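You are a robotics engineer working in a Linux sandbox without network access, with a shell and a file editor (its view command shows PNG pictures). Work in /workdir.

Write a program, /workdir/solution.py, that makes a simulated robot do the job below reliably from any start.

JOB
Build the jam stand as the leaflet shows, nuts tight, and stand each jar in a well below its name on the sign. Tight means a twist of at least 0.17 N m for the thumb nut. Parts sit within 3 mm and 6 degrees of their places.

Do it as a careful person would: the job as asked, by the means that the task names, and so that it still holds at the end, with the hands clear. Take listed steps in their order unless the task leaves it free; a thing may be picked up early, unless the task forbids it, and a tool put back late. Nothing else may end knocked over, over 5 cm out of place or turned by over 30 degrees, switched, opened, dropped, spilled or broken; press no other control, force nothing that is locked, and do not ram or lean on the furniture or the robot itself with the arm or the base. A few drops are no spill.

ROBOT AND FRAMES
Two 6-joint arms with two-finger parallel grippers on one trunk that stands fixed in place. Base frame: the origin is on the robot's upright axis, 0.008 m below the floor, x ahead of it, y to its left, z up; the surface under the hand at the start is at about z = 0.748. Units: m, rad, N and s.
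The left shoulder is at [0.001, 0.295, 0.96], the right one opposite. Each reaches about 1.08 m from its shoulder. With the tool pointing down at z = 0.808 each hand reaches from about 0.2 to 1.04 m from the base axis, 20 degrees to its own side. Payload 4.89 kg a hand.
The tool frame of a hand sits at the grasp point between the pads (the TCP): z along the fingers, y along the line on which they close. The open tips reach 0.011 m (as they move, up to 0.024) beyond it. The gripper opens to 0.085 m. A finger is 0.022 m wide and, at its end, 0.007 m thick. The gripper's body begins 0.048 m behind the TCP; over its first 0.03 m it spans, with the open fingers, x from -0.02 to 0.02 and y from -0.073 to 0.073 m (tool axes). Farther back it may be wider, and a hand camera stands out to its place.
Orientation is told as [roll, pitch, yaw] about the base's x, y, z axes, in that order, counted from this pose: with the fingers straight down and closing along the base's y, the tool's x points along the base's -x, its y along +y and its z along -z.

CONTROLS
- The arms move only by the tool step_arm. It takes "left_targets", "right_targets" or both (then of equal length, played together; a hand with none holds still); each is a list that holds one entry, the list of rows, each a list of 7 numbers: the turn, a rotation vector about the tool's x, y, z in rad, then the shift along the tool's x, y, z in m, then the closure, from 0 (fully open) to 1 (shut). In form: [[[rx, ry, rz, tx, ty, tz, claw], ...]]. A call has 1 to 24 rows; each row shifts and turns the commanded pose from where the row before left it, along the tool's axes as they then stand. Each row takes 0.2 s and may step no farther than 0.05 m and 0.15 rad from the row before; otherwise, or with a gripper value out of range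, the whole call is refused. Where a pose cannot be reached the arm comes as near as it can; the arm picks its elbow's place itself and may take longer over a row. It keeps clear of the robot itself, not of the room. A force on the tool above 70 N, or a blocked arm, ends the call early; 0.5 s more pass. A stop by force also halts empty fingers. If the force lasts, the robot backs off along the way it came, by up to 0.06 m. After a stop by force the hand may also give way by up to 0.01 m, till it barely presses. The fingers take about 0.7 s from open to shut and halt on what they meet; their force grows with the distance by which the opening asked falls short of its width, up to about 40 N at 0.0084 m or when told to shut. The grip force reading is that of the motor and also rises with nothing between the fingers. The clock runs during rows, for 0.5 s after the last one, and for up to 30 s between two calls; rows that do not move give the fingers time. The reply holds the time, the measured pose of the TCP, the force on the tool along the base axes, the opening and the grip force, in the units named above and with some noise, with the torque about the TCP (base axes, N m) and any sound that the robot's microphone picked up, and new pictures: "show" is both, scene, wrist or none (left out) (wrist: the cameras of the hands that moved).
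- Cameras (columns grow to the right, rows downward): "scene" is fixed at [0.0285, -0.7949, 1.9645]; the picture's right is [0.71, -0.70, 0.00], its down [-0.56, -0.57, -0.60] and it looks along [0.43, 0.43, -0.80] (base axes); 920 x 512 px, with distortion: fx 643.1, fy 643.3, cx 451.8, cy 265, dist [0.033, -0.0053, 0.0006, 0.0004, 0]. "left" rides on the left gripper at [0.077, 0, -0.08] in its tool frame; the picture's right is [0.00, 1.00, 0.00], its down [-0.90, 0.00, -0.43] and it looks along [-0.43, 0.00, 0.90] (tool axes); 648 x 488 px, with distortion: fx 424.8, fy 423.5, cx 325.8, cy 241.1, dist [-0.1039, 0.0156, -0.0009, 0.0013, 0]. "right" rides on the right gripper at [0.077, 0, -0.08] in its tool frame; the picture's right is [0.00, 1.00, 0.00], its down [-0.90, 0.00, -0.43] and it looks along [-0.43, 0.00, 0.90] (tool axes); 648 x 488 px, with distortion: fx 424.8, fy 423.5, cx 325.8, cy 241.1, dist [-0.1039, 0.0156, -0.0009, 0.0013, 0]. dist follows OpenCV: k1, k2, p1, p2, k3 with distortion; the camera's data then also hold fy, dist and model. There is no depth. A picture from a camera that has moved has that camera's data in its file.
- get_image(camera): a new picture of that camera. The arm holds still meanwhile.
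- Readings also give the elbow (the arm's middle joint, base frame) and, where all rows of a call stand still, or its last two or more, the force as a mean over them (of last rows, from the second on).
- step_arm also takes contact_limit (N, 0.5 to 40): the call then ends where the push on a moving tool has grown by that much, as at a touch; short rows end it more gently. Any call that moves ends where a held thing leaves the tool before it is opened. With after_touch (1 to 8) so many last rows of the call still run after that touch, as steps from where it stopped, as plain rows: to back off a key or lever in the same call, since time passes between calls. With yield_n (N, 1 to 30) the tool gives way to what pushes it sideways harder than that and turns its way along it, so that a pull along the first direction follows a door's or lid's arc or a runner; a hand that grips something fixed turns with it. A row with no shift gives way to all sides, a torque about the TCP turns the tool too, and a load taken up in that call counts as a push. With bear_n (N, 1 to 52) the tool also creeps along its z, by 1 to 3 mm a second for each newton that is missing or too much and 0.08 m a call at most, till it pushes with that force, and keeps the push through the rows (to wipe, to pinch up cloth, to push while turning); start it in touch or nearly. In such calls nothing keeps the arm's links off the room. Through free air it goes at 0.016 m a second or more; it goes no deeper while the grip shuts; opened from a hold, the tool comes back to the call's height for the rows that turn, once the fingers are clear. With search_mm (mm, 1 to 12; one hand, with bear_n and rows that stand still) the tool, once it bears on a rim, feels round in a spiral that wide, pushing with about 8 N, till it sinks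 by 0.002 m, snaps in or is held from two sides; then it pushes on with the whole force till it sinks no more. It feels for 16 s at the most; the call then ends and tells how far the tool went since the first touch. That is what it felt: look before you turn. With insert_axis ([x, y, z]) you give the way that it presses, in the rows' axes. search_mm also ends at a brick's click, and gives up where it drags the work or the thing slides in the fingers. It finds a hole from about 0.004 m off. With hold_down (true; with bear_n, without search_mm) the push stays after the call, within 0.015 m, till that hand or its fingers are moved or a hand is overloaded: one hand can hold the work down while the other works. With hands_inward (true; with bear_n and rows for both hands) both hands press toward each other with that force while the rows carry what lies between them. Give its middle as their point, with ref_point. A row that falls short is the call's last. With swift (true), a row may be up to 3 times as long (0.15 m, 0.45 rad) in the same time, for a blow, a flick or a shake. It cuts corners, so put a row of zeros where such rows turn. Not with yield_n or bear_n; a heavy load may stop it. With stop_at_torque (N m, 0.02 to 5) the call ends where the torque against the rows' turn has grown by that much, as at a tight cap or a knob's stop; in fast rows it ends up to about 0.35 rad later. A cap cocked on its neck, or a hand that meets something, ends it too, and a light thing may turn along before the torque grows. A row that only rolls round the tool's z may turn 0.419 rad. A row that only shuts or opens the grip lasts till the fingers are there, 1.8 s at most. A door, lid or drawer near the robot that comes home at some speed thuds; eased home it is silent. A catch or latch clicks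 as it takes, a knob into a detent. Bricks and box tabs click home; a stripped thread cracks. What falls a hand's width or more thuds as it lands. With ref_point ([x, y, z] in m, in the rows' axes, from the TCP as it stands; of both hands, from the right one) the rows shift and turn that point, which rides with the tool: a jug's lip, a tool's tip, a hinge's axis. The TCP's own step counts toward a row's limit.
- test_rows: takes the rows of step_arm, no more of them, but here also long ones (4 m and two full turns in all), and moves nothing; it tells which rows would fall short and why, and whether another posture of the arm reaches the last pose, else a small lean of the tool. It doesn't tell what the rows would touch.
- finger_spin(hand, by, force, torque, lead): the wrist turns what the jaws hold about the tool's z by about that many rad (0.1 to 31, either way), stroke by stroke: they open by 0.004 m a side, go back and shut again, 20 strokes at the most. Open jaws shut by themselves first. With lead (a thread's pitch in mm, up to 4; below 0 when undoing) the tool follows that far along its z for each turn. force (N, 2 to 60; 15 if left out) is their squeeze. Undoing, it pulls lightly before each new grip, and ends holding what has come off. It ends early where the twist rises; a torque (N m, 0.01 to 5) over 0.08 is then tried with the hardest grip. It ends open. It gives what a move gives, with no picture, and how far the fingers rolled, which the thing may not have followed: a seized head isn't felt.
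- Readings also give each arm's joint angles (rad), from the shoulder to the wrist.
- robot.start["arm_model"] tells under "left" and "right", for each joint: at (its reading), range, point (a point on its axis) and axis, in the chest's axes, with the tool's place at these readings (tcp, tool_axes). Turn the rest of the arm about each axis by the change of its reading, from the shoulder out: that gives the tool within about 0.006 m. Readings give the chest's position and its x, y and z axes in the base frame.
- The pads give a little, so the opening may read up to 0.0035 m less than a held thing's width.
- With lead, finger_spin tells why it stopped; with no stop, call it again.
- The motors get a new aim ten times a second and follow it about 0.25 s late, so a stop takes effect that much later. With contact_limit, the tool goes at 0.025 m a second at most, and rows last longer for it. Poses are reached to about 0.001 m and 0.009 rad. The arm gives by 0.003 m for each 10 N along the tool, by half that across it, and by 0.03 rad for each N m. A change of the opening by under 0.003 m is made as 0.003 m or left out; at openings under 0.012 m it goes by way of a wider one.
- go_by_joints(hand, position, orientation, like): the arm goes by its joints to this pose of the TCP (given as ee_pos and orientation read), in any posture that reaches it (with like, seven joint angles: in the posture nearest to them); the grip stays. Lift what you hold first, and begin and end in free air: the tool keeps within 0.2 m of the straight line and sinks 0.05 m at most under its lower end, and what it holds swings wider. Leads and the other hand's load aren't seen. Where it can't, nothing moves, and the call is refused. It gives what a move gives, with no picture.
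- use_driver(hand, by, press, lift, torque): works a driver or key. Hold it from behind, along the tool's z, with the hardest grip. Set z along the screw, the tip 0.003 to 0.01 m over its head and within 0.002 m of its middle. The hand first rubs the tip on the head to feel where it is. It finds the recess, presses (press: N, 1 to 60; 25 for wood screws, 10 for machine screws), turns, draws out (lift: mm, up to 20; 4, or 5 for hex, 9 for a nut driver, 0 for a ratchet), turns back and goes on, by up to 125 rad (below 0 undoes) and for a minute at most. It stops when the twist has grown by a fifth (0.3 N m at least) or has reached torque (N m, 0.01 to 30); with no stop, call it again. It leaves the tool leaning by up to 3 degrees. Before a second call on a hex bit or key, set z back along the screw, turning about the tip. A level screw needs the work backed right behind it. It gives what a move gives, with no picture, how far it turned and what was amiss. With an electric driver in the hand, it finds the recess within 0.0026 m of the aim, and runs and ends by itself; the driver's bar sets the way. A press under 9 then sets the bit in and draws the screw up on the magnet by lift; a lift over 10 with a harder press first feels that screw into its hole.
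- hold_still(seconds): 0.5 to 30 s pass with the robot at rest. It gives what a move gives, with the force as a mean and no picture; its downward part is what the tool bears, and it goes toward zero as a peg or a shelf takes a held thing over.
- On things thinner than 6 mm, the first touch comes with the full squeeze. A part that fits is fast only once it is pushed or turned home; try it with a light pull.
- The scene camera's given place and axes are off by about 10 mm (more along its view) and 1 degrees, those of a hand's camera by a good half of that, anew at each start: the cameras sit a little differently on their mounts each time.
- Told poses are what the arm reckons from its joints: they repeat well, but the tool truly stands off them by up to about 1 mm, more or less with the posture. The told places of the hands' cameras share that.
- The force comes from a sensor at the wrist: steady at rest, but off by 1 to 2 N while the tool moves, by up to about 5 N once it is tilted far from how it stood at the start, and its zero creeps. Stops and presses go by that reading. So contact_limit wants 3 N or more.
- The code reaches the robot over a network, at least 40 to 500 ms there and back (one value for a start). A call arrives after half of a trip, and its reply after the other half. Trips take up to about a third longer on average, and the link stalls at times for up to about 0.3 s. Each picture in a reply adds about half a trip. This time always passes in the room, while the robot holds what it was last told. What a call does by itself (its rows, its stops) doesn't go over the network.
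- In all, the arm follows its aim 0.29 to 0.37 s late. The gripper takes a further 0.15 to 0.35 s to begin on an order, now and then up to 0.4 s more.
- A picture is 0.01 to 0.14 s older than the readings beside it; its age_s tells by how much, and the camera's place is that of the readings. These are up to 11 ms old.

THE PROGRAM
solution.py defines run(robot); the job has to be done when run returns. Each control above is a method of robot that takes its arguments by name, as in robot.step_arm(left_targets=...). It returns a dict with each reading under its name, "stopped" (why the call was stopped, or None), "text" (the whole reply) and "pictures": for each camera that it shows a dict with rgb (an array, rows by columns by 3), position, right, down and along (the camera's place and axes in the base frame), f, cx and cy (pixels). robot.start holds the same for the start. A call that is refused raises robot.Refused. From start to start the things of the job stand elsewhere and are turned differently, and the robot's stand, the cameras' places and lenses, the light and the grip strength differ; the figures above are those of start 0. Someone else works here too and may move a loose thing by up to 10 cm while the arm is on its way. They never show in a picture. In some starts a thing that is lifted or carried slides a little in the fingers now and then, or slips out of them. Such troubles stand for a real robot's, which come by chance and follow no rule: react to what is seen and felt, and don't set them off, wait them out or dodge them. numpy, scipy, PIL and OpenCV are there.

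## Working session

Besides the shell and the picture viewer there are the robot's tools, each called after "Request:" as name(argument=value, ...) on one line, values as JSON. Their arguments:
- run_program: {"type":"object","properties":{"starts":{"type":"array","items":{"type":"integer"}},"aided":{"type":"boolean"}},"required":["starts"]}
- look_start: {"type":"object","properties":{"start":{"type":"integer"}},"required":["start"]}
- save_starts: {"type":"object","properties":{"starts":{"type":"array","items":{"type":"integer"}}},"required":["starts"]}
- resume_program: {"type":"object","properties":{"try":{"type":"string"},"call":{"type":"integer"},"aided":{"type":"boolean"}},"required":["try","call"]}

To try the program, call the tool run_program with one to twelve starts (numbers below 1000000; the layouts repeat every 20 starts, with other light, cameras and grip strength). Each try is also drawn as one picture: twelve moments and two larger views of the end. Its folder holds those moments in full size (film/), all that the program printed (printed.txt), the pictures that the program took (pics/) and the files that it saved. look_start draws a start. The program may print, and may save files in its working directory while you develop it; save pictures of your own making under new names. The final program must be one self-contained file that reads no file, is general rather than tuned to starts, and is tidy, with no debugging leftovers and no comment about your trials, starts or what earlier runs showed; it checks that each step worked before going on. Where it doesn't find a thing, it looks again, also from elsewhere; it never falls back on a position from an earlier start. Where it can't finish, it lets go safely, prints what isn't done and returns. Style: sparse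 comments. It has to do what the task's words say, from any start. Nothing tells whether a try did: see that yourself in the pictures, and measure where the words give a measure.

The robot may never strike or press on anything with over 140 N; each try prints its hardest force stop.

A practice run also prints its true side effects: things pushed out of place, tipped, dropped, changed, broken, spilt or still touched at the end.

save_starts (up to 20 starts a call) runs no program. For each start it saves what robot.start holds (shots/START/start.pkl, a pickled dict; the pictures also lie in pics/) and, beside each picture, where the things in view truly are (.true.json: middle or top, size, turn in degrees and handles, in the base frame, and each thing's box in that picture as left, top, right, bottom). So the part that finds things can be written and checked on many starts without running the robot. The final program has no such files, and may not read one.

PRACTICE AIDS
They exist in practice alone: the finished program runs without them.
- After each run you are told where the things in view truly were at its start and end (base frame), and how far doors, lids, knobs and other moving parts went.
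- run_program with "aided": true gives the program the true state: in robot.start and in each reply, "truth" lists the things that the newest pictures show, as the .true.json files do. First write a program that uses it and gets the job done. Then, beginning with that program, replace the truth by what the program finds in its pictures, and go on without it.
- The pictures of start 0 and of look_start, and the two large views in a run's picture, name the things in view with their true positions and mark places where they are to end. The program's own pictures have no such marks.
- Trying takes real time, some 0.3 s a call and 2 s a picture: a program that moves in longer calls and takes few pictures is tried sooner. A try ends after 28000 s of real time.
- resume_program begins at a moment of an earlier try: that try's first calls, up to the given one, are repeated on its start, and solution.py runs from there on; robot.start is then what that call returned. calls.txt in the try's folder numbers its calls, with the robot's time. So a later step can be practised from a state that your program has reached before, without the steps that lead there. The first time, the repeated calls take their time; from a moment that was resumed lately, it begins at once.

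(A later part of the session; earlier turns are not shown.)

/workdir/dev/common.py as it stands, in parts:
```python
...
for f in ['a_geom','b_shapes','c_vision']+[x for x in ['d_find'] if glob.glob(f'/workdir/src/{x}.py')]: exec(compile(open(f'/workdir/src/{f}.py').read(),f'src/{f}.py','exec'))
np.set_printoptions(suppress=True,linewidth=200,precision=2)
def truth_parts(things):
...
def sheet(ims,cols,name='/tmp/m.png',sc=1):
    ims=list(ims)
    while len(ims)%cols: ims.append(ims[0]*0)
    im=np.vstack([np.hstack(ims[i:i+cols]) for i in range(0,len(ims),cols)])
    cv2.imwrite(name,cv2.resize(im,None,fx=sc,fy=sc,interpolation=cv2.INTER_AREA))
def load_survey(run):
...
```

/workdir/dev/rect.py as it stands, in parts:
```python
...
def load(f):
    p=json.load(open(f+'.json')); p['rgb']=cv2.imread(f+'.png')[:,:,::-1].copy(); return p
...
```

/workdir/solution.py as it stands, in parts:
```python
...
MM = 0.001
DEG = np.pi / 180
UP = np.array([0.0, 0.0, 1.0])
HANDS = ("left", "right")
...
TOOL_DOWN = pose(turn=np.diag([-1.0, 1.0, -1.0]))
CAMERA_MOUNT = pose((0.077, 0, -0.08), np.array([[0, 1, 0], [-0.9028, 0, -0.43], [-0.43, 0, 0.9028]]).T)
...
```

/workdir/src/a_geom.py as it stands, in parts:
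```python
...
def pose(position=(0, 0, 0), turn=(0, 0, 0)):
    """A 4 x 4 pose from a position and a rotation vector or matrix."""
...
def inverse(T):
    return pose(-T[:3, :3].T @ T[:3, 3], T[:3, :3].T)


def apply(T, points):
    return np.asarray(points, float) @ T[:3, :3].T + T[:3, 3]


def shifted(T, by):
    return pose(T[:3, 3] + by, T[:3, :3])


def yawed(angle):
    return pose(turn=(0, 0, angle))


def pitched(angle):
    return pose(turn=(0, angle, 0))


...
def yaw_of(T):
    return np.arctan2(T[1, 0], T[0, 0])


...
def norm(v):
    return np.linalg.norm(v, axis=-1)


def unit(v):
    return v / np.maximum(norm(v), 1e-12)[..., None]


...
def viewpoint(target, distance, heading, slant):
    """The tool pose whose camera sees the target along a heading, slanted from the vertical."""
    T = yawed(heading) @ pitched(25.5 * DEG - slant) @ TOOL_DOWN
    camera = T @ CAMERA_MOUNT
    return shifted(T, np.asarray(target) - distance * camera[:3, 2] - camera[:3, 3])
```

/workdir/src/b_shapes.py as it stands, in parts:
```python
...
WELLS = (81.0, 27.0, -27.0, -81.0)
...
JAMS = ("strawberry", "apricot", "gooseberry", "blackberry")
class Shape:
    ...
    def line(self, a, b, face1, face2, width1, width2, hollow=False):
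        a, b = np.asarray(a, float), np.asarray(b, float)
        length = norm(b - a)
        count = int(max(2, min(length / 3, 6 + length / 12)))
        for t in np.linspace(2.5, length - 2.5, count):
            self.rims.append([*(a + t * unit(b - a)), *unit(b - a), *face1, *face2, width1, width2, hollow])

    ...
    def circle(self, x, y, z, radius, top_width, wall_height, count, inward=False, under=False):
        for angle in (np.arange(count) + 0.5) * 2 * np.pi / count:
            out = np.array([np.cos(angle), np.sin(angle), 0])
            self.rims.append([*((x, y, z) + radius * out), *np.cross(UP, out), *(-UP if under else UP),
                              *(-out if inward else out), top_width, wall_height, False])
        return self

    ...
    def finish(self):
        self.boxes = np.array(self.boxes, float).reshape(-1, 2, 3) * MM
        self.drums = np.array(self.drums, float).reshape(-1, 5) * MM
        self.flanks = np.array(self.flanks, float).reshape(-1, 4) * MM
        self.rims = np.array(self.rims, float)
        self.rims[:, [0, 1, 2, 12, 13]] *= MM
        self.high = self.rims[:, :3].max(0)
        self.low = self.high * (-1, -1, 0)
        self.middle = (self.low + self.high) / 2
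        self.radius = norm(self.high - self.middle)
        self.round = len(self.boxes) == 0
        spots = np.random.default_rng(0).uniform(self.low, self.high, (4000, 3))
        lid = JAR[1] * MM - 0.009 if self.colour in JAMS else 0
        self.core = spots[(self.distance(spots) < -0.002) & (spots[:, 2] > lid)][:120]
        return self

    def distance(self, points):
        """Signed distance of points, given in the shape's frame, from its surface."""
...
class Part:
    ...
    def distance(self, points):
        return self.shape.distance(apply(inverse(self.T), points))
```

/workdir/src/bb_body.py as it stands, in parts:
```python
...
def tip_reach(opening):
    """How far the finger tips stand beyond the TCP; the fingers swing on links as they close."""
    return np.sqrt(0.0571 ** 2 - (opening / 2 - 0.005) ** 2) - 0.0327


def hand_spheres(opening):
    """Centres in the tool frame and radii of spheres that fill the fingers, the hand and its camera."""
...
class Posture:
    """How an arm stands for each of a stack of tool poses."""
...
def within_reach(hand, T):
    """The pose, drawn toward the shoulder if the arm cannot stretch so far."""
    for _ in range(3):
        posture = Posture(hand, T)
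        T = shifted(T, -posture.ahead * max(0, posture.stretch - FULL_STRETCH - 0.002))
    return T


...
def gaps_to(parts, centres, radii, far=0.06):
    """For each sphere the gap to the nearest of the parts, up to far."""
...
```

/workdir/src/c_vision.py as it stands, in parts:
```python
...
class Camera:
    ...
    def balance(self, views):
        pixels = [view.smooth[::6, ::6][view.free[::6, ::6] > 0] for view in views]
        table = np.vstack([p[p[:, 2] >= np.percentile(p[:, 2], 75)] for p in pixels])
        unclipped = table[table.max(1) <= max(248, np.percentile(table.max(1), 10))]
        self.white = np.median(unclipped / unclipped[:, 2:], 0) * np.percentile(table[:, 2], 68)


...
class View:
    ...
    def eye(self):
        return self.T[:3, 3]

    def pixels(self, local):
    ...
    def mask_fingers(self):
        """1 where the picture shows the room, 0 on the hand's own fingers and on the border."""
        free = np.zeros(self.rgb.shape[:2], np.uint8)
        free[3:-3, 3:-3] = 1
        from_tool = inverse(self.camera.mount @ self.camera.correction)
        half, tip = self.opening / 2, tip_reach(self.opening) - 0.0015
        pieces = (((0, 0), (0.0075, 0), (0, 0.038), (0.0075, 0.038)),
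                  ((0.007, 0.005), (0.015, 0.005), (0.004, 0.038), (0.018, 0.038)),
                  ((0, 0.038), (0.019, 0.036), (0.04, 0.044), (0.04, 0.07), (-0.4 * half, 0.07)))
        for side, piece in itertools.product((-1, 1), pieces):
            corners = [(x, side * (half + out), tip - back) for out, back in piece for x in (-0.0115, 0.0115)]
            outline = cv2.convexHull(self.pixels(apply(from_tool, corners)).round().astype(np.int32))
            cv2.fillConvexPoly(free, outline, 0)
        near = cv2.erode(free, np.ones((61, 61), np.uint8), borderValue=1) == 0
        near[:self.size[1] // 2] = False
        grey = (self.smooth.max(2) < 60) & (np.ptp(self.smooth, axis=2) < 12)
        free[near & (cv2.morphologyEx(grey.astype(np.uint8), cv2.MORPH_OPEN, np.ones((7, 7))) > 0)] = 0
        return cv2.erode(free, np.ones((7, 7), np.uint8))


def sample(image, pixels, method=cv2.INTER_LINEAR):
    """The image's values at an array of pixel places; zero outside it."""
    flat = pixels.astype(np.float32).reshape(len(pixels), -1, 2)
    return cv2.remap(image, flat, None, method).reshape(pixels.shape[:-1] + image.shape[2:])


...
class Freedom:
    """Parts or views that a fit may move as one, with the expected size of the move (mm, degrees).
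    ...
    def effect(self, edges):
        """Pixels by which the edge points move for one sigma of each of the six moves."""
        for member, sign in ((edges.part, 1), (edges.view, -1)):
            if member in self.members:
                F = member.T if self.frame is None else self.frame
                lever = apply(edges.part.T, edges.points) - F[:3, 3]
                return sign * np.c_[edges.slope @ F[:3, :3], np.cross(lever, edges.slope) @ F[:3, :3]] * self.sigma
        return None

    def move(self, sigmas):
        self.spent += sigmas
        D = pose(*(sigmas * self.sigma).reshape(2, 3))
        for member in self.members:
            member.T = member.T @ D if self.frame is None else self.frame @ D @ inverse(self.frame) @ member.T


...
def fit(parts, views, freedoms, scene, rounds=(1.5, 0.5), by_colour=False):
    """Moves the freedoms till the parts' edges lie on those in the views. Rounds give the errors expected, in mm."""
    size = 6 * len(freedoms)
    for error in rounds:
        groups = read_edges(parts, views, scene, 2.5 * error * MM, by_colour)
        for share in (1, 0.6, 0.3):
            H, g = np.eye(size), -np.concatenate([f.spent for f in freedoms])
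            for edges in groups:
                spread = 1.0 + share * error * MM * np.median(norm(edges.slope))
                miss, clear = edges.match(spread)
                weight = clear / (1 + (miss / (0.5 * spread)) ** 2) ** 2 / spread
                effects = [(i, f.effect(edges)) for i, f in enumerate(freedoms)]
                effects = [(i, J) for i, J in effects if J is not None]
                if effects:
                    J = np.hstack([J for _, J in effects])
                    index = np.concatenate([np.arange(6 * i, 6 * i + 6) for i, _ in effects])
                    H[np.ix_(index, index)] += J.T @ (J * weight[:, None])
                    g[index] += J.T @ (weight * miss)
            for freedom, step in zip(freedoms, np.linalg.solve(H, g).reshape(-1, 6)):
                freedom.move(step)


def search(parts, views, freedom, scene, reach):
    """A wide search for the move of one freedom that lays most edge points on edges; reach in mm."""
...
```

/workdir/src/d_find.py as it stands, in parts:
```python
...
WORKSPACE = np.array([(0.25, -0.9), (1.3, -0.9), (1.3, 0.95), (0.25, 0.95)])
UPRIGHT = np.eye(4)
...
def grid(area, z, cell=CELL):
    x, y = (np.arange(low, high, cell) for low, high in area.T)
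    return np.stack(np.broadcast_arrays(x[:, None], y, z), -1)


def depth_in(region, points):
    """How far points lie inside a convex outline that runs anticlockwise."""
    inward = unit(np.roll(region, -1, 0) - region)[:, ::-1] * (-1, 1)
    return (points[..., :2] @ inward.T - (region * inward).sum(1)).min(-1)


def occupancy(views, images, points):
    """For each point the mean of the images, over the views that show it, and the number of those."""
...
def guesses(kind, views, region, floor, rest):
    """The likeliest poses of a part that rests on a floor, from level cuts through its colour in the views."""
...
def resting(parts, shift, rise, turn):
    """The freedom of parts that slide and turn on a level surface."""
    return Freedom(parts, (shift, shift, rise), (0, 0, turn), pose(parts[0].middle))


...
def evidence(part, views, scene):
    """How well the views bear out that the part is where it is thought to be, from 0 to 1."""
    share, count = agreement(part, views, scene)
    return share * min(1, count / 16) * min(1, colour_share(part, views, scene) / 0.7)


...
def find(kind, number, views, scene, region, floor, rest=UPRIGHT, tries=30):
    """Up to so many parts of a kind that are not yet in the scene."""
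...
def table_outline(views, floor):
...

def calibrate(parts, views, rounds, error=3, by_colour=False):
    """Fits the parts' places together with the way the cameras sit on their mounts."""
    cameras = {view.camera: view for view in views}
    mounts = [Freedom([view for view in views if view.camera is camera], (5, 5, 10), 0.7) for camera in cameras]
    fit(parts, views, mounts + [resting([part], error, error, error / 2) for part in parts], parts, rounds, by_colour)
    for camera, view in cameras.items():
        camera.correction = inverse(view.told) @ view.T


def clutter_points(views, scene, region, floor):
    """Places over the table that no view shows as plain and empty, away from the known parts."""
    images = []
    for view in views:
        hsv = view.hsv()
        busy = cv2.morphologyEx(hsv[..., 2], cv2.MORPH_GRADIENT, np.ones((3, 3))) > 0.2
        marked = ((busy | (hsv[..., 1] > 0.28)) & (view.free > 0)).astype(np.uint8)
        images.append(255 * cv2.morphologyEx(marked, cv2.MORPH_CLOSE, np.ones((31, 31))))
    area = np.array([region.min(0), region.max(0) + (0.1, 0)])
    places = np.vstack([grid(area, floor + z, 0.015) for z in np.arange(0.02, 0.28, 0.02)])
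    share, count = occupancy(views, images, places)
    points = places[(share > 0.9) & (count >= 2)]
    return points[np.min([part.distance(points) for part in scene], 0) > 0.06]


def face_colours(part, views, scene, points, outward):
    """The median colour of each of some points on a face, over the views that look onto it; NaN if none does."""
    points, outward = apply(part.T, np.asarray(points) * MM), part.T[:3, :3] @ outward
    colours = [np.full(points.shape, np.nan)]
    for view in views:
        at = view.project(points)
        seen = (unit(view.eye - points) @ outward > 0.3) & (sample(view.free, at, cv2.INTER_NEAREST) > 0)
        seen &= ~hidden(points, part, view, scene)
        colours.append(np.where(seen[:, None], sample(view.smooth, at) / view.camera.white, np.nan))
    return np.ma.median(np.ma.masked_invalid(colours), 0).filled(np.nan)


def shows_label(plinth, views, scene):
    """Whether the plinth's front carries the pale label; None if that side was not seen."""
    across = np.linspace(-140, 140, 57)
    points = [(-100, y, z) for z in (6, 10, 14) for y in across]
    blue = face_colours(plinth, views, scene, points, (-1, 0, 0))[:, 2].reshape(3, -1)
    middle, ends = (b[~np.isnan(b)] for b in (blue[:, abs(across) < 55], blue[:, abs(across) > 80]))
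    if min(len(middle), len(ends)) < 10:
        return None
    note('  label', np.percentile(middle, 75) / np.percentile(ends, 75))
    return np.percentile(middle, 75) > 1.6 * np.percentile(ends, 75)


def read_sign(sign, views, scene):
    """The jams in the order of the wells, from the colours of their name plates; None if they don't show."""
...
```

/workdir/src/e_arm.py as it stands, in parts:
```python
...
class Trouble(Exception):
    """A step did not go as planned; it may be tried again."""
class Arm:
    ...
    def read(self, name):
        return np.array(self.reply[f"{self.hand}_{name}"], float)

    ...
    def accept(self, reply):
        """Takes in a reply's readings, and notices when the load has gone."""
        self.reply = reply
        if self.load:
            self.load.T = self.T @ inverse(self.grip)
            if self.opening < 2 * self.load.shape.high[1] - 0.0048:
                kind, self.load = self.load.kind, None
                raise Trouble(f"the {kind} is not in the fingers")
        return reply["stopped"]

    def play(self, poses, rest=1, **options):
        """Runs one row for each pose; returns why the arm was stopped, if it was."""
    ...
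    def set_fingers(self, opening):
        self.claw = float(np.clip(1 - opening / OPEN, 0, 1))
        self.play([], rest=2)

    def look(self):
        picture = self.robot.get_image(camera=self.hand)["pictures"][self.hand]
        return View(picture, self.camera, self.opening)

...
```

```bash
cd /workdir && python - <<'E'
s=open('src/c_vision.py').read()
a=s.index("        for member, sign in ((edges.part"); b=s.index("    def move(self, sigmas)")
s=s[:a]+'''        sign = (edges.part in self.members) - (edges.view in self.members)
        if not sign:
            return None
        F = self.frame if self.frame is not None else edges.part.T if sign > 0 else edges.view.T
        lever = apply(edges.part.T, edges.points) - F[:3, 3]
        return sign * np.c_[edges.slope @ F[:3, :3], np.cross(lever, edges.slope) @ F[:3, :3]] * self.sigma

'''+s[b:]
s=s.replace('''        return cv2.erode(free, np.ones((7, 7), np.uint8))
''','''        return cv2.erode(free, np.ones((7, 7), np.uint8))

    def mask_spheres(self, centres, radii):
        local = apply(inverse(self.T), centres)
        for at, point, radius in zip(self.pixels(local), local, radii):
            if point[2] > 0.7 * norm(point[:2]):
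                cv2.circle(self.free, at.round().astype(int), int(self.focal[0] * (radius + 0.003) / point[2]), 0, -1)
''')
open('src/c_vision.py','w').write(s)
E
cat > src/f_plan.py <<'E'


# ---------------------------------------------------------------- the room: what is where, and ways through it

KIT = dict(plinth=1, shelf=2, strawberry=2, gooseberry=2, blackberry=2, cheek=2, sign=1, rail=1, apricot=2, nut=4)
RACKED = ("cheek", "sign", "rail")
HALF_TURN = yawed(np.pi)


class Room:
    def __init__(self, robot):
        self.arms = [Arm(robot, hand) for hand in HANDS]
        self.floor, self.table = 0.745, WORKSPACE
        self.stand, self.loose, self.racks = {}, [], []
        self.clutter = KDTree(np.zeros((1, 3)))

    @property
    def scene(self):
        return [*self.stand.values(), *self.loose, *self.racks]

    @property
    def plinth(self):
        return self.stand["plinth"]

    def other(self, arm):
        return self.arms[arm is self.arms[0]]

    def gaps(self, centres, radii, without=None):
        """For each pose the least gap from its spheres to the parts or the table, and to anything else."""
        known = gaps_to([part for part in self.scene if part is not without], centres, radii)
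        known = np.minimum(known, centres[..., 2] - radii - self.floor + np.where(radii < 0.005, 0.005, 0))
        unknown = self.clutter.query(centres, distance_upper_bound=0.12)[0] - radii - 0.01
        return known.min(-1), np.minimum(unknown.min(-1), 0.06)

    def gap_to_other(self, arm, centres, radii):
        others, sizes = self.other(arm).spheres()
        large = sizes > 0.006
        return np.min([(norm(centres - c) - radii - r).min(-1) for c, r in zip(others[large], sizes[large])], 0)

    def route(self, arm, goal):
        """The poses of the lowest clear way to a goal: up, across and down. None if there is no way."""
        start, best, best_gap = arm.T, None, -np.inf
        for height in np.arange(min(start[2, 3], goal[2, 3]), max(self.floor + 0.5, start[2, 3] + 0.01), 0.025):
            A, B = (shifted(T, max(0, height - T[2, 3]) * UP) for T in (start, goal))
            across = [within_reach(arm.hand, A), *arm.line(A, B)]
            centres, radii = Posture(arm.hand, across).spheres(arm.opening)
            if arm.load:
                points = apply(inverse(arm.grip), arm.load.shape.rims[::2, :3])
                centres = np.concatenate([centres, [apply(T, points) for T in across]], 1)
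                radii = np.r_[radii, 0.006 + 0.15 * norm(points)]
            known, unknown = self.gaps(centres, radii, arm.load)
            known = min(known.min(), self.gap_to_other(arm, centres, radii).min())
            gap = min(known, 0.02 + unknown.min() / 3)
            if known > 0.005 and gap > best_gap + 0.001:
                best, best_gap = arm.line(start, A) + across[1:] + arm.line(B, goal), gap
            if best_gap > 0.025:
                break
        return best

    def travel(self, arm, goal):
        if norm(arm.T - goal).max() < 0.02 and norm(arm.T[:3, 3] - goal[:3, 3]) < 0.005:
            return
        poses = self.route(arm, goal)
        if poses is None:
            raise Trouble(f"there is no clear way for the {arm.hand} arm")
        if arm.play(poses) or norm(arm.T[:3, 3] - poses[-1][:3, 3]) > 0.015:
            note(arm.reply["text"][-500:])
            raise Trouble(f"the {arm.hand} arm was stopped on its way")

    def park(self, arm):
        self.travel(arm, arm.home)

    def observe(self, arm, target, heading, slant, distance, unlike=()):
        """A picture of a target from a clear place near the one wished for, or None."""
        options = np.array(list(itertools.product(heading + DEG * np.arange(-90, 91, 15),
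                                                  np.clip(slant + DEG * np.array([-12, 0, 12, 24]), 0, 68 * DEG),
                                                  distance * np.array([1, 1.2, 1.45]))))
        poses = np.array([viewpoint(target, d, h, s) for h, s, d in options])
        posture = Posture(arm.hand, poses)
        spheres = posture.spheres(OPEN)
        known, unknown = self.gaps(*spheres)
        cost = (((options - (heading, slant, distance)) / (25 * DEG, 15 * DEG, 0.08)) ** 2).sum(1)
        cost += 300 * np.maximum(0.04 - unknown, 0)
        sight = unit((poses @ CAMERA_MOUNT)[:, :3, 3] - target)
        for view in unlike:
            cost += 40 * np.maximum(sight @ unit(view.eye - target) - 0.8, 0)
        ray = target + sight[:, None] * np.linspace(0.1, distance, 6)[:, None]
        cost += 10 * (self.gap_to_other(arm, ray, 0.02) < 0)
        cost[~posture.possible | (known < 0.04) | (self.gap_to_other(arm, *spheres) < 0.06)] = np.inf
        for index in np.argsort(cost)[:4]:
            if np.isfinite(cost[index]) and self.route(arm, poses[index]):
                self.travel(arm, poses[index])
                if arm.claw:
                    arm.set_fingers(OPEN)
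                view = arm.look()
                view.mask_spheres(*self.other(arm).spheres())
                return view
        return None

    def look_round(self, arm, wishes):
        views = []
        for wish in wishes:
            views += filter(None, [self.observe(arm, *wish, unlike=views)])
        return views

    def sweep(self, slant=0.0):
        """Pictures that cover the whole table."""
        views = []
        for arm in self.arms:
            self.park(self.other(arm))
            s = arm.side
            for x, y, heading, lean in ((0.66, 0.05, 0, 14), (0.87, 0.05, -20, 28), (0.87, 0.28, 0, 28),
                                        (0.87, 0.5, 20, 28), (0.66, 0.3, 0, 14), (0.66, 0.52, 0, 14)):
                goal = viewpoint((x, s * y, self.floor), 0.52, s * heading * DEG, lean * DEG + slant)
                self.travel(arm, within_reach(arm.hand, goal))
                views.append(arm.look())
        return views

    def survey(self):
        """Finds the plinth, calibrates the cameras on it, then finds the other parts."""
        views = self.sweep()
        for arm in self.arms:
            arm.camera.balance([view for view in views if view.camera is arm.camera])
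        self.table = table_outline(views, self.floor)
        plinth = next(guesses("plinth", views, self.table, self.floor, UPRIGHT), None)
        if plinth is None:
            raise Trouble("the plinth is not to be seen")
        self.clutter = KDTree(clutter_points(views, [plinth], self.table, self.floor))
        for arm in self.arms[::-1]:
            s, facing = arm.side, yaw_of(plinth.T)
            target = apply(plinth.T, (-0.02, s * 0.1, 0.01))
            for heading, slant in ((-115, 25), (-60, 42), (0, 42), (50, 22)):
                views += self.look_round(arm, [(target, facing + s * heading * DEG, slant * DEG, 0.36)])
            self.park(arm)
        parts = [plinth]
        calibrate(parts, views, (16, 8, 4, 2), 15, by_colour=True)
        for _ in range(2):
            for arm in self.arms:
                own = [view for view in views if view.camera is arm.camera]
                search(parts, own, Freedom(own, 4, (0.4, 0.4, 0.3)), parts, 18)
            calibrate(parts, views, (2, 1))
        for view in views:
            view.free = view.mask_fingers()
        if evidence(plinth, views, parts) < 0.5:
            raise Trouble("the plinth could not be measured")
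        for kind, number in list(KIT.items())[1:]:
            parts += find(kind, number, views, parts, self.table, plinth.T[2, 3] + 0.003 * (kind in RACKED))
        calibrate(parts, views, (2, 1, 0.5))
        calibrate(parts, views, (0.7, 0.3), wobble=1)
        self.stand, self.loose, self.floor = dict(plinth=plinth), parts[1:], plinth.T[2, 3]
        self.clutter = KDTree(clutter_points(views, parts, self.table, self.floor))
        note("survey", [(p.kind, p.T[:3, 3].round(4).tolist(), round(evidence(p, views, parts), 2)) for p in parts])
        note(keep("survey", (self.table, self.floor, self.clutter.data, [(p.kind, p.T) for p in parts])))
        return views
E
python - <<'E'
s=open('/workdir/src/d_find.py').read()
s=s.replace("def calibrate(parts, views, rounds, error=3, by_colour=False):","def calibrate(parts, views, rounds, error=3, by_colour=False, wobble=0):")
s=s.replace('''    fit(parts, views, mounts + [resting([part], error, error, error / 2) for part in parts], parts, rounds, by_colour)
''','''    places = [resting([part], error, error, error / 2) for part in parts]
    wobbles = [Freedom([view], 0.4, 0.05) for view in views if wobble]
    fit(parts, views, mounts + places + wobbles, parts, rounds, by_colour)
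''')
open('/workdir/src/d_find.py','w').write(s)
s=open('/workdir/dev/common.py').read()
a=s.index('for f in'); b=s.index('np.set_print')
s=s[:a]+"note=lambda *a:None\nkeep=lambda *a:''\nfor f in sorted(glob.glob('/workdir/src/*.py')): exec(compile(open(f).read(),f,'exec'))\n"+s[b:]
open('/workdir/dev/common.py','w').write(s)
E
cat > dev/t8.py <<'E'
exec(open('dev/common.py').read())
def plan_view(table,pts,parts,floor,sc=300):
    im=np.zeros((int(1.1*sc),int(1.8*sc),3),'u1'); px=lambda P:np.c_[(0.9-P[:,1])*sc,(1.4-P[:,0])*sc].round().astype('i4')
    cv2.fillPoly(im,[px(table)],(90,90,90))
    for p,z in zip(px(pts[np.argsort(pts[:,2])]),np.sort(pts[:,2])): cv2.circle(im,p,3,(255-int((z-floor)*900),0,int((z-floor)*900)),-1)
    for p in parts: cv2.fillConvexPoly(im,cv2.convexHull(px(apply(p.T,p.shape.rims[:,:3]))),(0,200,200))
    return im
if __name__=='__main__':
  ims=[]
  for run in sys.argv[1:]:
    views,_,_=load_survey(run); Ts,ps=pickle.load(open(run+'/found.pkl','rb')); scene=[Part(k,T) for k,T in ps]
    for v,T in zip(views,Ts): v.T=T; v.camera.correction=inverse(v.told)@T; v.free=v.mask_fingers()
    z=scene[0].T[2,3]; tab=table_outline(views[:12],0.745); t=time.time(); pts=clutter_points(views,scene,tab,z); print(run[-7:],len(pts),round(time.time()-t,1),end=' ')
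    note=lambda *a:print(*a[1:],end=' ')
    for k in range(2):
        print(shows_label(scene[0],views,scene),end=' '); scene[0].T=scene[0].T@HALF_TURN
    s=[p for p in scene if p.kind=='sign'][0]
    for k in range(2):
        note=lambda *a:print(np.diag(a[2]),np.max(np.array(a[2])*(1-np.eye(4))),end=' ')
        o=read_sign(s,views,scene); print(o and ''.join(j[0] for j in o),end=' '); s.T=s.T@HALF_TURN
    print()
    pickle.dump((tab,z,pts,ps),open(run+'/survey.pkl','wb'))
    ims.append(plan_view(tab,pts,scene,z,250))
  sheet(ims,4)
E
python dev/t8.py runs/008_start* runs/005_start{0,2}
```

```text
_start1 7103 0.2 2.4250418419754927 True None [0.79 0.99 0.82 0.25] 0.1 sagb [0. 0. 0. 0.] 0.0 None 
start10 6808 0.2 1.7161355220277066 True None [0. 0. 0. 0.] 0.0 None [0.07 0.97 0.88 0.94] 0.12 sagb 
start13 10284 0.2 2.442419926928895 True None [0. 0. 0. 0.] 0.0 None [0.35 0.96 0.93 0.88] 0.0 sagb 
start14 6770 0.2 1.5731713672042358 False None [0.76 0.97 0.83 0.88] 0.1 sagb [0. 0. 0. 0.] 0.0 None 
start17 9139 0.2 1.761575164433258 True None [0. 0. 0. 0.] 0.0 None [0.72 0.96 0.82 0.81] 0.08 sagb 
start19 8945 0.2 2.317119962033486 True None [0.92 0.99 0.94 0.62] 0.0 sagb [0. 0. 0. 0.] 0.0 None 
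start22 5886 0.2 1.8461166442988266 True None [0. 0. 0. 0.] 0.0 None [0.46 0.96 0.85 0.97] 0.08 sagb 
start24 5685 0.2 0.8502278503478339 False None [0. 0. 0. 0.] 0.0 None [0.03 0.78 0.67 0.43] 0.1 sagb 
start26 7830 0.2 2.1811191633707425 True None [0. 0. 0. 0.] 0.0 None [0. 0. 0. 0.] 0.0 None 
_start9 5512 0.2 1.5442684394940962 False None [0. 0. 0. 0.] 0.0 None [0.72 0.75 0.75 0.93] 0.25 sagb 
_start0 6345 0.2 2.9481120496715594 True None [0. 0. 0. 0.] 0.0 None [0.92 0.9  0.   0.1 ] 0.0 None 
_start2 4073 0.2 1.6916423346335496 True None [0. 0. 0. 0.] 0.0 None [0.88 0.88 0.75 0.83] 0.17 sagb 
```

View /tmp/m.png

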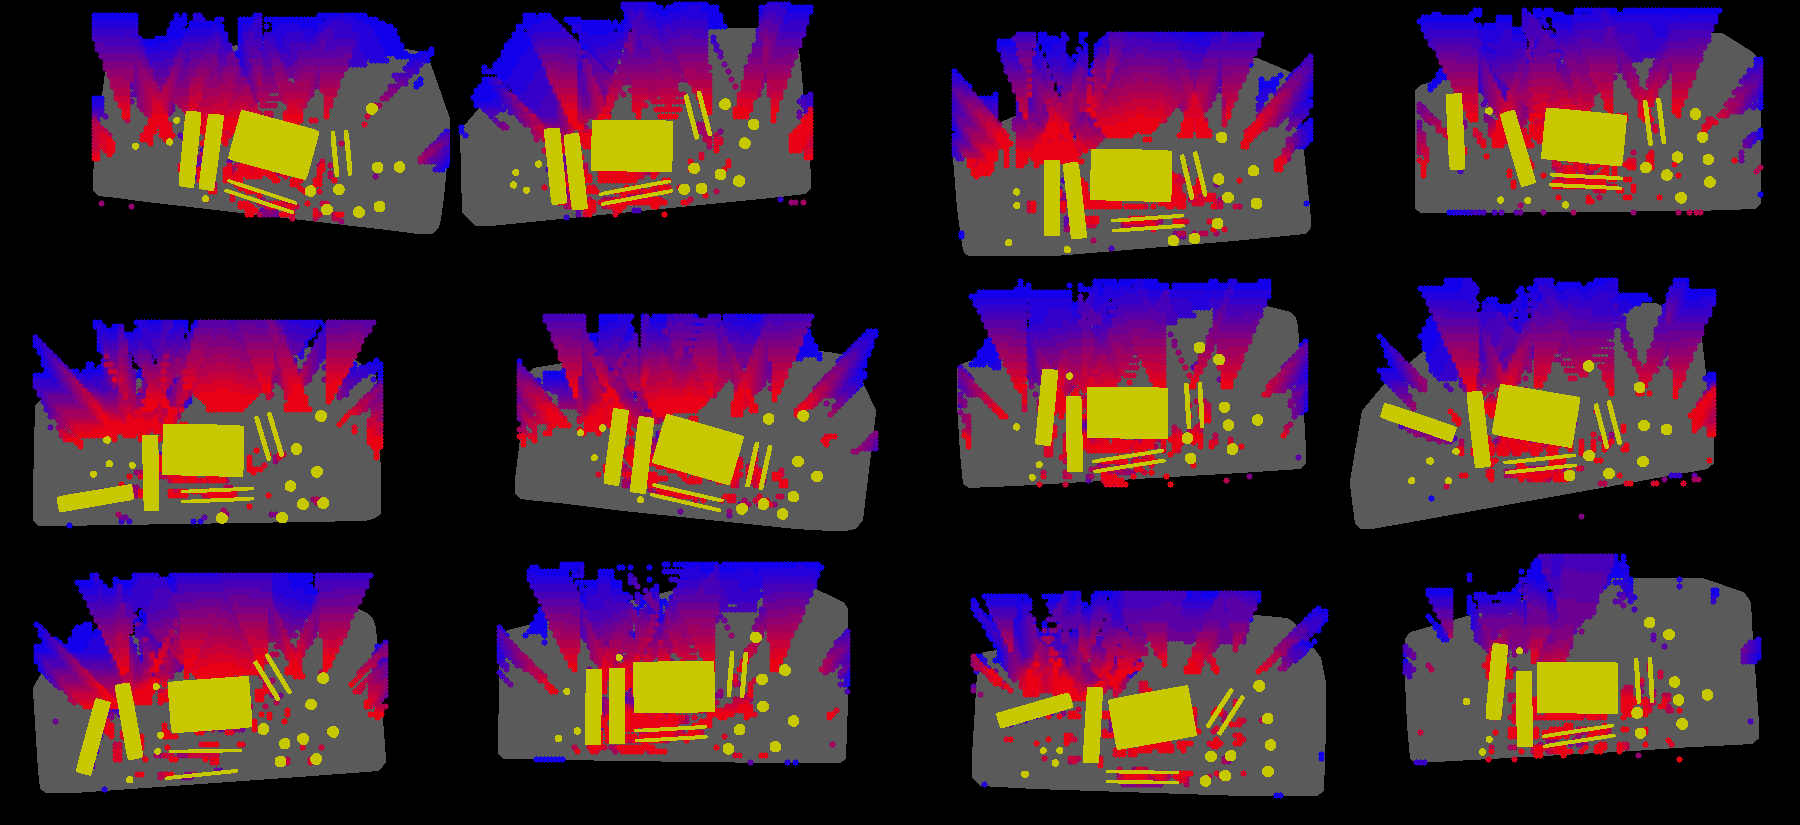

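```bash
cd /workdir && python - <<'E'
s=open('/workdir/src/d_find.py').read()
a=s.index("    places = np.vstack([grid(area, floor + z"); b=s.index("def face_colours")
s=s[:a]+'''    places = np.array([grid(area, floor + z, 0.015) for z in np.arange(0, 0.27, 0.02)])
    share, count = occupancy(views, images, places)
    filled = (share > 0.88) & (count > 0)
    filled[0] &= np.min([part.distance(places[1]) for part in scene], 0) > 0.035
    filled[0] = ndimage.binary_opening(filled[0] & (depth_in(region, places[0]) > -0.2), np.ones((4, 4)))
    return np.vstack([places[np.logical_and.accumulate(filled)], np.zeros(3)])


'''+s[b:]
s=s.replace('"""Places over the table that no view shows as plain and empty, away from the known parts."""','"""Points in whatever else stands on the table: columns that no view shows as plain and empty."""')
s=s.replace("> 1.6 * np.perc","> 1.22 * np.perc")
open('/workdir/src/d_find.py','w').write(s)
E
python dev/t8.py runs/008_start* runs/005_start* >/dev/null
```

```text
(no output)
```

View /tmp/m.png

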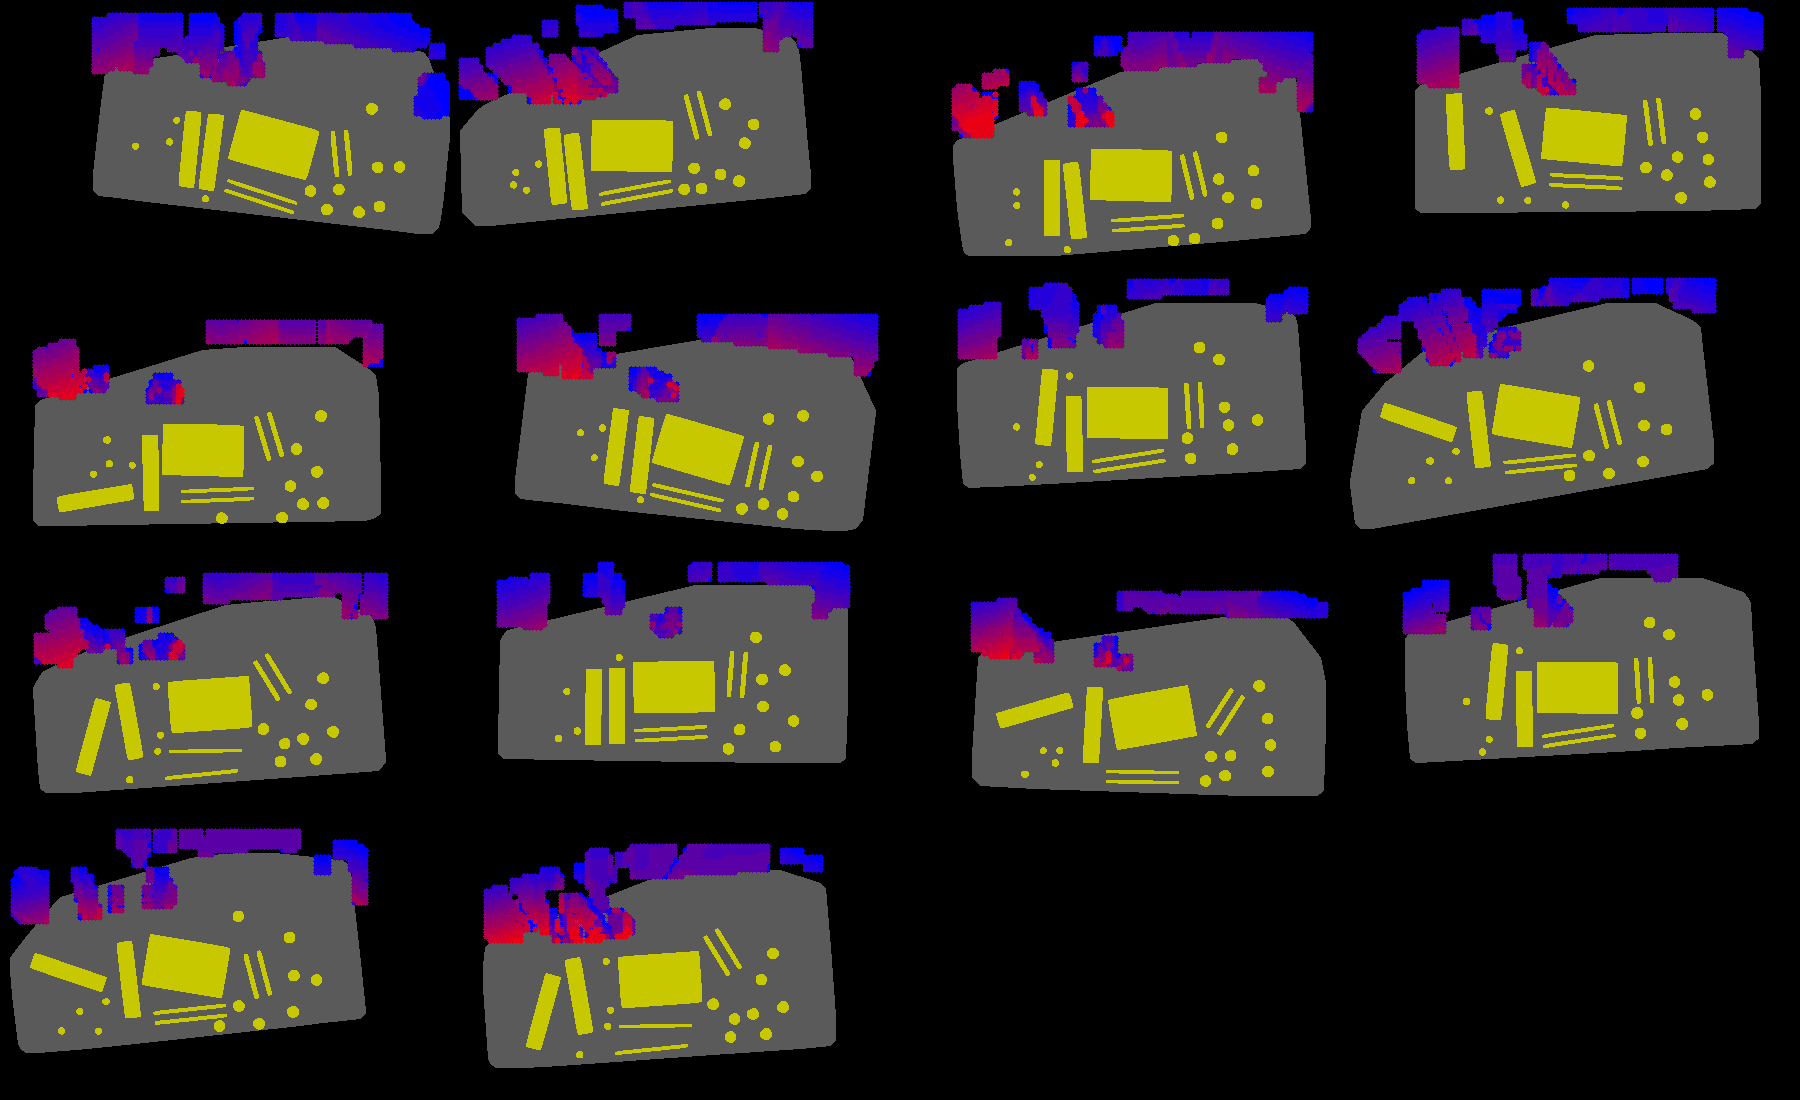

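```bash
cd /workdir && sed -i 's/np.ones((3, 3))) > 0.2$/np.ones((5, 5))) > 0.17/; s/np.ones((31, 31))/np.ones((45, 45))/' src/d_find.py && git init -q 2>/dev/null; mv src/f_plan.py src/f_room.py
cat > src/g_plan.py <<'E'


# ---------------------------------------------------------------- choosing a hand and a grasp

HOLDS = dict(  # where the pads' lowest corner goes on a part, x and z in mm, and the price of that hold
    cheek=((18, 72, 0), (0, 70, 2), (40, 72, 3)),
    rail=((0, 14, 0), (0, 17, 1), (40, 15, 2), (-40, 15, 2)),
    sign=((0, 61, 0), (25, 61, 4), (-25, 61, 4)),
    shelf=((0, 3, 0), (20, 3, 4), (-20, 3, 4), (40, 3, 12), (-40, 3, 12)),
    nut=((0, 5, 0),),
    **dict.fromkeys(JAMS, ((0, 24, 0), (0, 33, 1))))
LIFT = 0.06


class Plan:
    """An arm, its tool's pose on a part, and the part's poses when it is picked and when it is put."""

    def __init__(self, cost=np.inf, arm=None, part=None, grip=None, pick=None, put=None):
        self.cost, self.arm, self.part, self.grip, self.pick, self.put = cost, arm, part, grip, pick, put

    def __lt__(self, other):
        return self.cost < other.cost


def grasps(part):
    """Tool poses in the part's frame, closing across its y, each with its tilt and price."""
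    pads = pose((0, 0, 0.011 - tip_reach(part.shape.width)))
    flips = (0, np.pi) if part.kind in ("cheek", "sign") else (0,)
    for (x, z, price), tilt, flip in itertools.product(HOLDS[part.kind], np.arange(-48, 49, 8) * DEG, flips):
        middle = np.array([x, 0, z + 11 * (np.cos(tilt) + abs(np.sin(tilt)))]) * MM
        yield pose(middle) @ pitched(tilt) @ yawed(flip) @ TOOL_DOWN @ pads, tilt, price + (tilt / (18 * DEG)) ** 2


def symmetries(part):
    count = 24 if part.shape.round else 1 if part.kind in ("cheek", "sign") else 2
    return [yawed(2 * np.pi * i / count) for i in range(count)]


def pick_variants(part):
    """The ways a part may stand when the fingers have closed on it, with prices. The rail stands so close
    to the sign that the hand has to lean it away, as far as its rack allows."""
    leans = (0, 10, -10) if part.kind == "rail" else (0,)
    return [(pose(0.005 * UP, (lean * DEG, 0, 0)) @ pose(-0.005 * UP) @ S, abs(lean))
            for S in symmetries(part) for lean in leans]


class Planner:
    def __init__(self, room):
        self.room = room

    def prices(self, arm, part, poses, roll_weight=1):
        """How awkward each tool pose on a part is; infinite where it is out of reach or collides."""
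        poses = np.array(poses)
        raised = poses + pose(LIFT * UP) - np.eye(4)
        able = Posture(arm.hand, poses).possible & Posture(arm.hand, raised).possible
        prices = np.full(len(poses), np.inf)
        if able.any():
            posture = Posture(arm.hand, poses[able])
            known, unknown = self.room.gaps(*posture.spheres(part.shape.width + 0.007), without=part)
            prices[able] = (np.where(known > 0.0005, (np.maximum(0.009 - known, 0) / 0.002) ** 2, np.inf)
                            + (np.maximum(0.03 - unknown, 0) / 0.012) ** 2
                            + roll_weight * (posture.roll / (100 * DEG)) ** 2)
        return prices

    def best(self, part, goal, arms=None, upright=False):
        """The best way to bring a part to a goal in one grasp. Upright asks for a tool that can spin it there."""
        picks, pick_prices = zip(*pick_variants(part))
        puts, plan = symmetries(part), Plan()
        body = hand_spheres(part.shape.width)
        body = body[body[:, 3] > 0.012]
        for grip, tilt, price in sorted(grasps(part), key=lambda grasp: grasp[2]):
            if (upright and abs(tilt) > DEG) or (part.shape.distance(apply(grip, body[:, :3])) < body[:, 3] + 0.005).any():
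                continue
            for arm in arms or self.room.arms:
                if price < plan.cost:
                    take = self.prices(arm, part, [part.T @ S @ grip for S in picks]) + pick_prices
                    if price + take.min() < plan.cost:
                        give = self.prices(arm, part, [goal @ S @ grip for S in puts], 6 if upright else 1)
                        plan = min(plan, Plan(price + take.min() + give.min(), arm, part, grip,
                                              picks[take.argmin()], puts[give.argmin()]))
        return plan

    def free_spot(self, part):
        """An open place on the table that both arms reach."""
        places = grid(WORKSPACE[::2], self.room.floor, 0.02).reshape(-1, 3)
        places = places[depth_in(self.room.table, places) > 0.05]
        far = np.max([norm(places[:, :2] - (0.06, 0.42 * side)) for side in (-1, 1)], 0)
        best_score, best = -np.inf, None
        outline = part.shape.rims[::8, :3]
        for yaw in (0,) if part.shape.round else np.arange(0, np.pi, 15 * DEG):
            points = places[far < 0.95, None] + apply(yawed(yaw), outline)
            gap = gaps_to([other for other in self.room.scene if other is not part], points, 0, 0.08).min(1)
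            gap = np.minimum(gap, np.minimum(self.room.clutter.query(points)[0], depth_in(self.room.table, points)).min(1))
            score = gap - 0.3 * np.maximum(far[far < 0.95] - 0.87, 0) - 0.02 * far[far < 0.95]
            if score.max() > best_score:
                best_score, best = score.max(), pose(places[far < 0.95][score.argmax()]) @ yawed(yaw)
        return best
E
python - <<'E'
s=open('/workdir/src/b_shapes.py').read()
s=s.replace("        self.round = len","        self.width = 2 * self.high[1]\n        self.round = len")
open('/workdir/src/b_shapes.py','w').write(s)
s=open('/workdir/src/e_arm.py').read()
s=s.replace("2 * self.load.shape.high[1]","self.load.shape.width")
open('/workdir/src/e_arm.py','w').write(s)
E
python dev/t8.py runs/008_start* runs/005_start* >/dev/null
cat > dev/t9.py <<'E'
exec(open('dev/common.py').read())
class R: pass
for run in sys.argv[1:]:
    r=R(); r.start=pickle.load(open('shots/0/start.pkl','rb')); room=Room(r); P=Planner(room); t=time.time()
    room.table,room.floor,pts,ps=pickle.load(open(run+'/survey.pkl','rb')); room.clutter=KDTree(pts); parts=[Part(k,T) for k,T in ps]
    room.stand=dict(plinth=parts[0]); room.loose=parts[1:]
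    if int(run.split('start')[1])%20==4: parts[0].T=parts[0].T@HALF_TURN
    for p in parts:
        if p.kind=='sign':
            if p.T[0,1]>0: p.T=p.T@HALF_TURN
            room.racks.append(Part('sign rack',p.T@pose((0,0.02,-0.005))))
        if p.kind=='cheek': room.racks.append(Part('cheek rack',p.T@pose((0,0,-0.005))))
    G=lambda x,y,z,a=0:parts[0].T@pose(np.array([x,y,z+8])*MM,(0,0,a*DEG))
    seq=[('cheek',G(0,130,0)),('cheek',G(0,-130,0)),('rail',G(-76,0,23,90)),('shelf',G(-55,0,50,90)),('nut',G(-55,130,64)),('nut',G(-55,-130,64)),('shelf',G(21,0,100,90)),('nut',G(21,130,114)),('nut',G(21,-130,114)),('sign',G(76,0,108,90))]+[(j,G(x,y,z)) for x,z in((21,106),(-55,56)) for j,y in zip(JAMS,WELLS)]
    d=lambda p:'%s%d:%.0f'%(p.arm.hand[0].upper(),np.round(np.arcsin(p.grip[2,0])/DEG),p.cost) if p.arm else 'XXXX'
    o=[]
    for k,g in seq:
        c=[p for p in room.loose if p.kind==k]; pl=min(P.best(p,g,upright=k=='nut') for p in c); s=''
        if pl.cost>40:
            spot=G(0,-130,0) if k=='cheek' else P.free_spot(c[0]); p1=min(P.best(p,spot) for p in c); s=d(p1)+'>'
            if p1.arm: p1.part.T=spot; pl=P.best(p1.part,g,upright=k=='nut')
        o.append(k[:2]+' '+s+d(pl)); p=pl.part or c[0]; p.T=g; room.loose.remove(p); room.stand[len(o)]=p
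    print(run[-7:],*o,'t%.0f'%(time.time()-t),flush=True)
E
python dev/t9.py runs/008_start* runs/005_start0
```

```text
_start1 ch R0:0 ch R0:0 ra R8:16 sh R0:1 nu R0:4 nu L0:0>R0:4 sh R-8:1 nu L0:0>XXXX nu R0:4 si R0:1 st R-8:0 ap R-24:3 go R-24:3 bl R-24:3 st R0:0 ap R-8:0 go R-8:0 bl R-8:0 t1
start10 ch L-40:7 ch R-16:1 ra R-8:17 sh L-8:15 nu L0:4 nu L0:4 sh L0:1 nu L0:4 nu L0:4 si L-8:1 st L-8:0 ap L-24:3 go R-24:2 bl R-24:3 st L-8:0 ap R-16:1 go R-8:0 bl R-8:0 t2
start13 ch R0:0 ch R0:0 ra L8:17 sh L0:0 nu L0:4 nu R0:4 sh L0:0 nu L0:4 nu L0:4 si L0:1 st R-8:0 ap R-24:3 go L-24:3 bl L-24:3 st R0:0 ap R-8:0 go R-8:0 bl R-8:0 t2
start14 ch R-24:2 ch R0:0 ra R8:17 sh L0:1 nu L0:4 nu R0:4 sh R-24:2 nu L0:0>XXXX nu R0:4 si R40:7 st R-16:1 ap R-24:3 go R-24:3 bl L-24:3 st R0:0 ap R-8:0 go R-8:0 bl R-8:0 t1
start17 ch R-8:0 ch R0:0 ra R16:20 sh L0:1 nu L0:4 nu L0:4 sh R-32:10 nu L0:4 nu L0:4 si L0:1 st R-8:0 ap R-24:2 go R-24:3 bl R-24:3 st R0:0 ap R-8:0 go R-8:0 bl R-8:0 t2
start19 ch R0:0 ch R0:0 ra R8:17 sh L0:1 nu L0:4 nu L0:4 sh R-24:16 nu L0:4 nu L0:0>R0:4 si R0:1 st R-8:0 ap R-24:2 go R-24:2 bl R-24:3 st R0:0 ap R-8:0 go R-8:0 bl R-8:0 t2
start22 ch R-24:2 ch R0:0 ra L8:17 sh L0:0 nu L0:4 nu L0:0>R0:4 sh L-24:10 nu L0:4 nu L-16:1>R0:4 si R48:9 st R-16:1 ap R-24:3 go R-24:3 bl L-24:3 st R0:0 ap R-24:2 go R-48:7 bl R-8:0 t2
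start24 ch L8:2 ch XXXX>XXXX ra L8:17 sh L0:1 nu L0:0>XXXX nu L0:4 sh L0:1 nu L0:4 nu L0:4 si L0:1 st L-16:1 ap L-32:5 go L24:3 bl L24:3 st R-40:7 ap R0:0>L8:1 go R0:0>L8:1 bl L8:0 t2
start26 ch R-16:1 ch R0:0 ra R0:1 sh L0:0 nu R0:4 nu L0:4 sh L0:1 nu L0:4 nu R0:4 si L-8:1 st L-8:0 ap R-24:3 go L-24:3 bl L-24:3 st R0:0 ap R-8:0 go R-8:0 bl R-8:0 t1
_start9 ch R-24:2 ch R0:0 ra L8:17 sh L0:0 nu L0:4 nu L0:0>R0:4 sh L-16:1 nu L0:4 nu L-8:0>R0:4 si L48:13 st R-24:2 ap R-24:3 go L-24:3 bl L-24:3 st R-8:0 ap R-8:0 go R-8:0 bl R-24:2 t1
_start0 ch R0:0 ch R0:0 ra L16:15 sh L0:0 nu R0:4 nu R0:4 sh L0:1 nu L0:4 nu L0:0>R0:4 si R0:1 st L-8:0 ap R-24:3 go L-24:2 bl L-24:2 st R0:0 ap R-8:1 go R-8:1 bl R-8:1 t1
```

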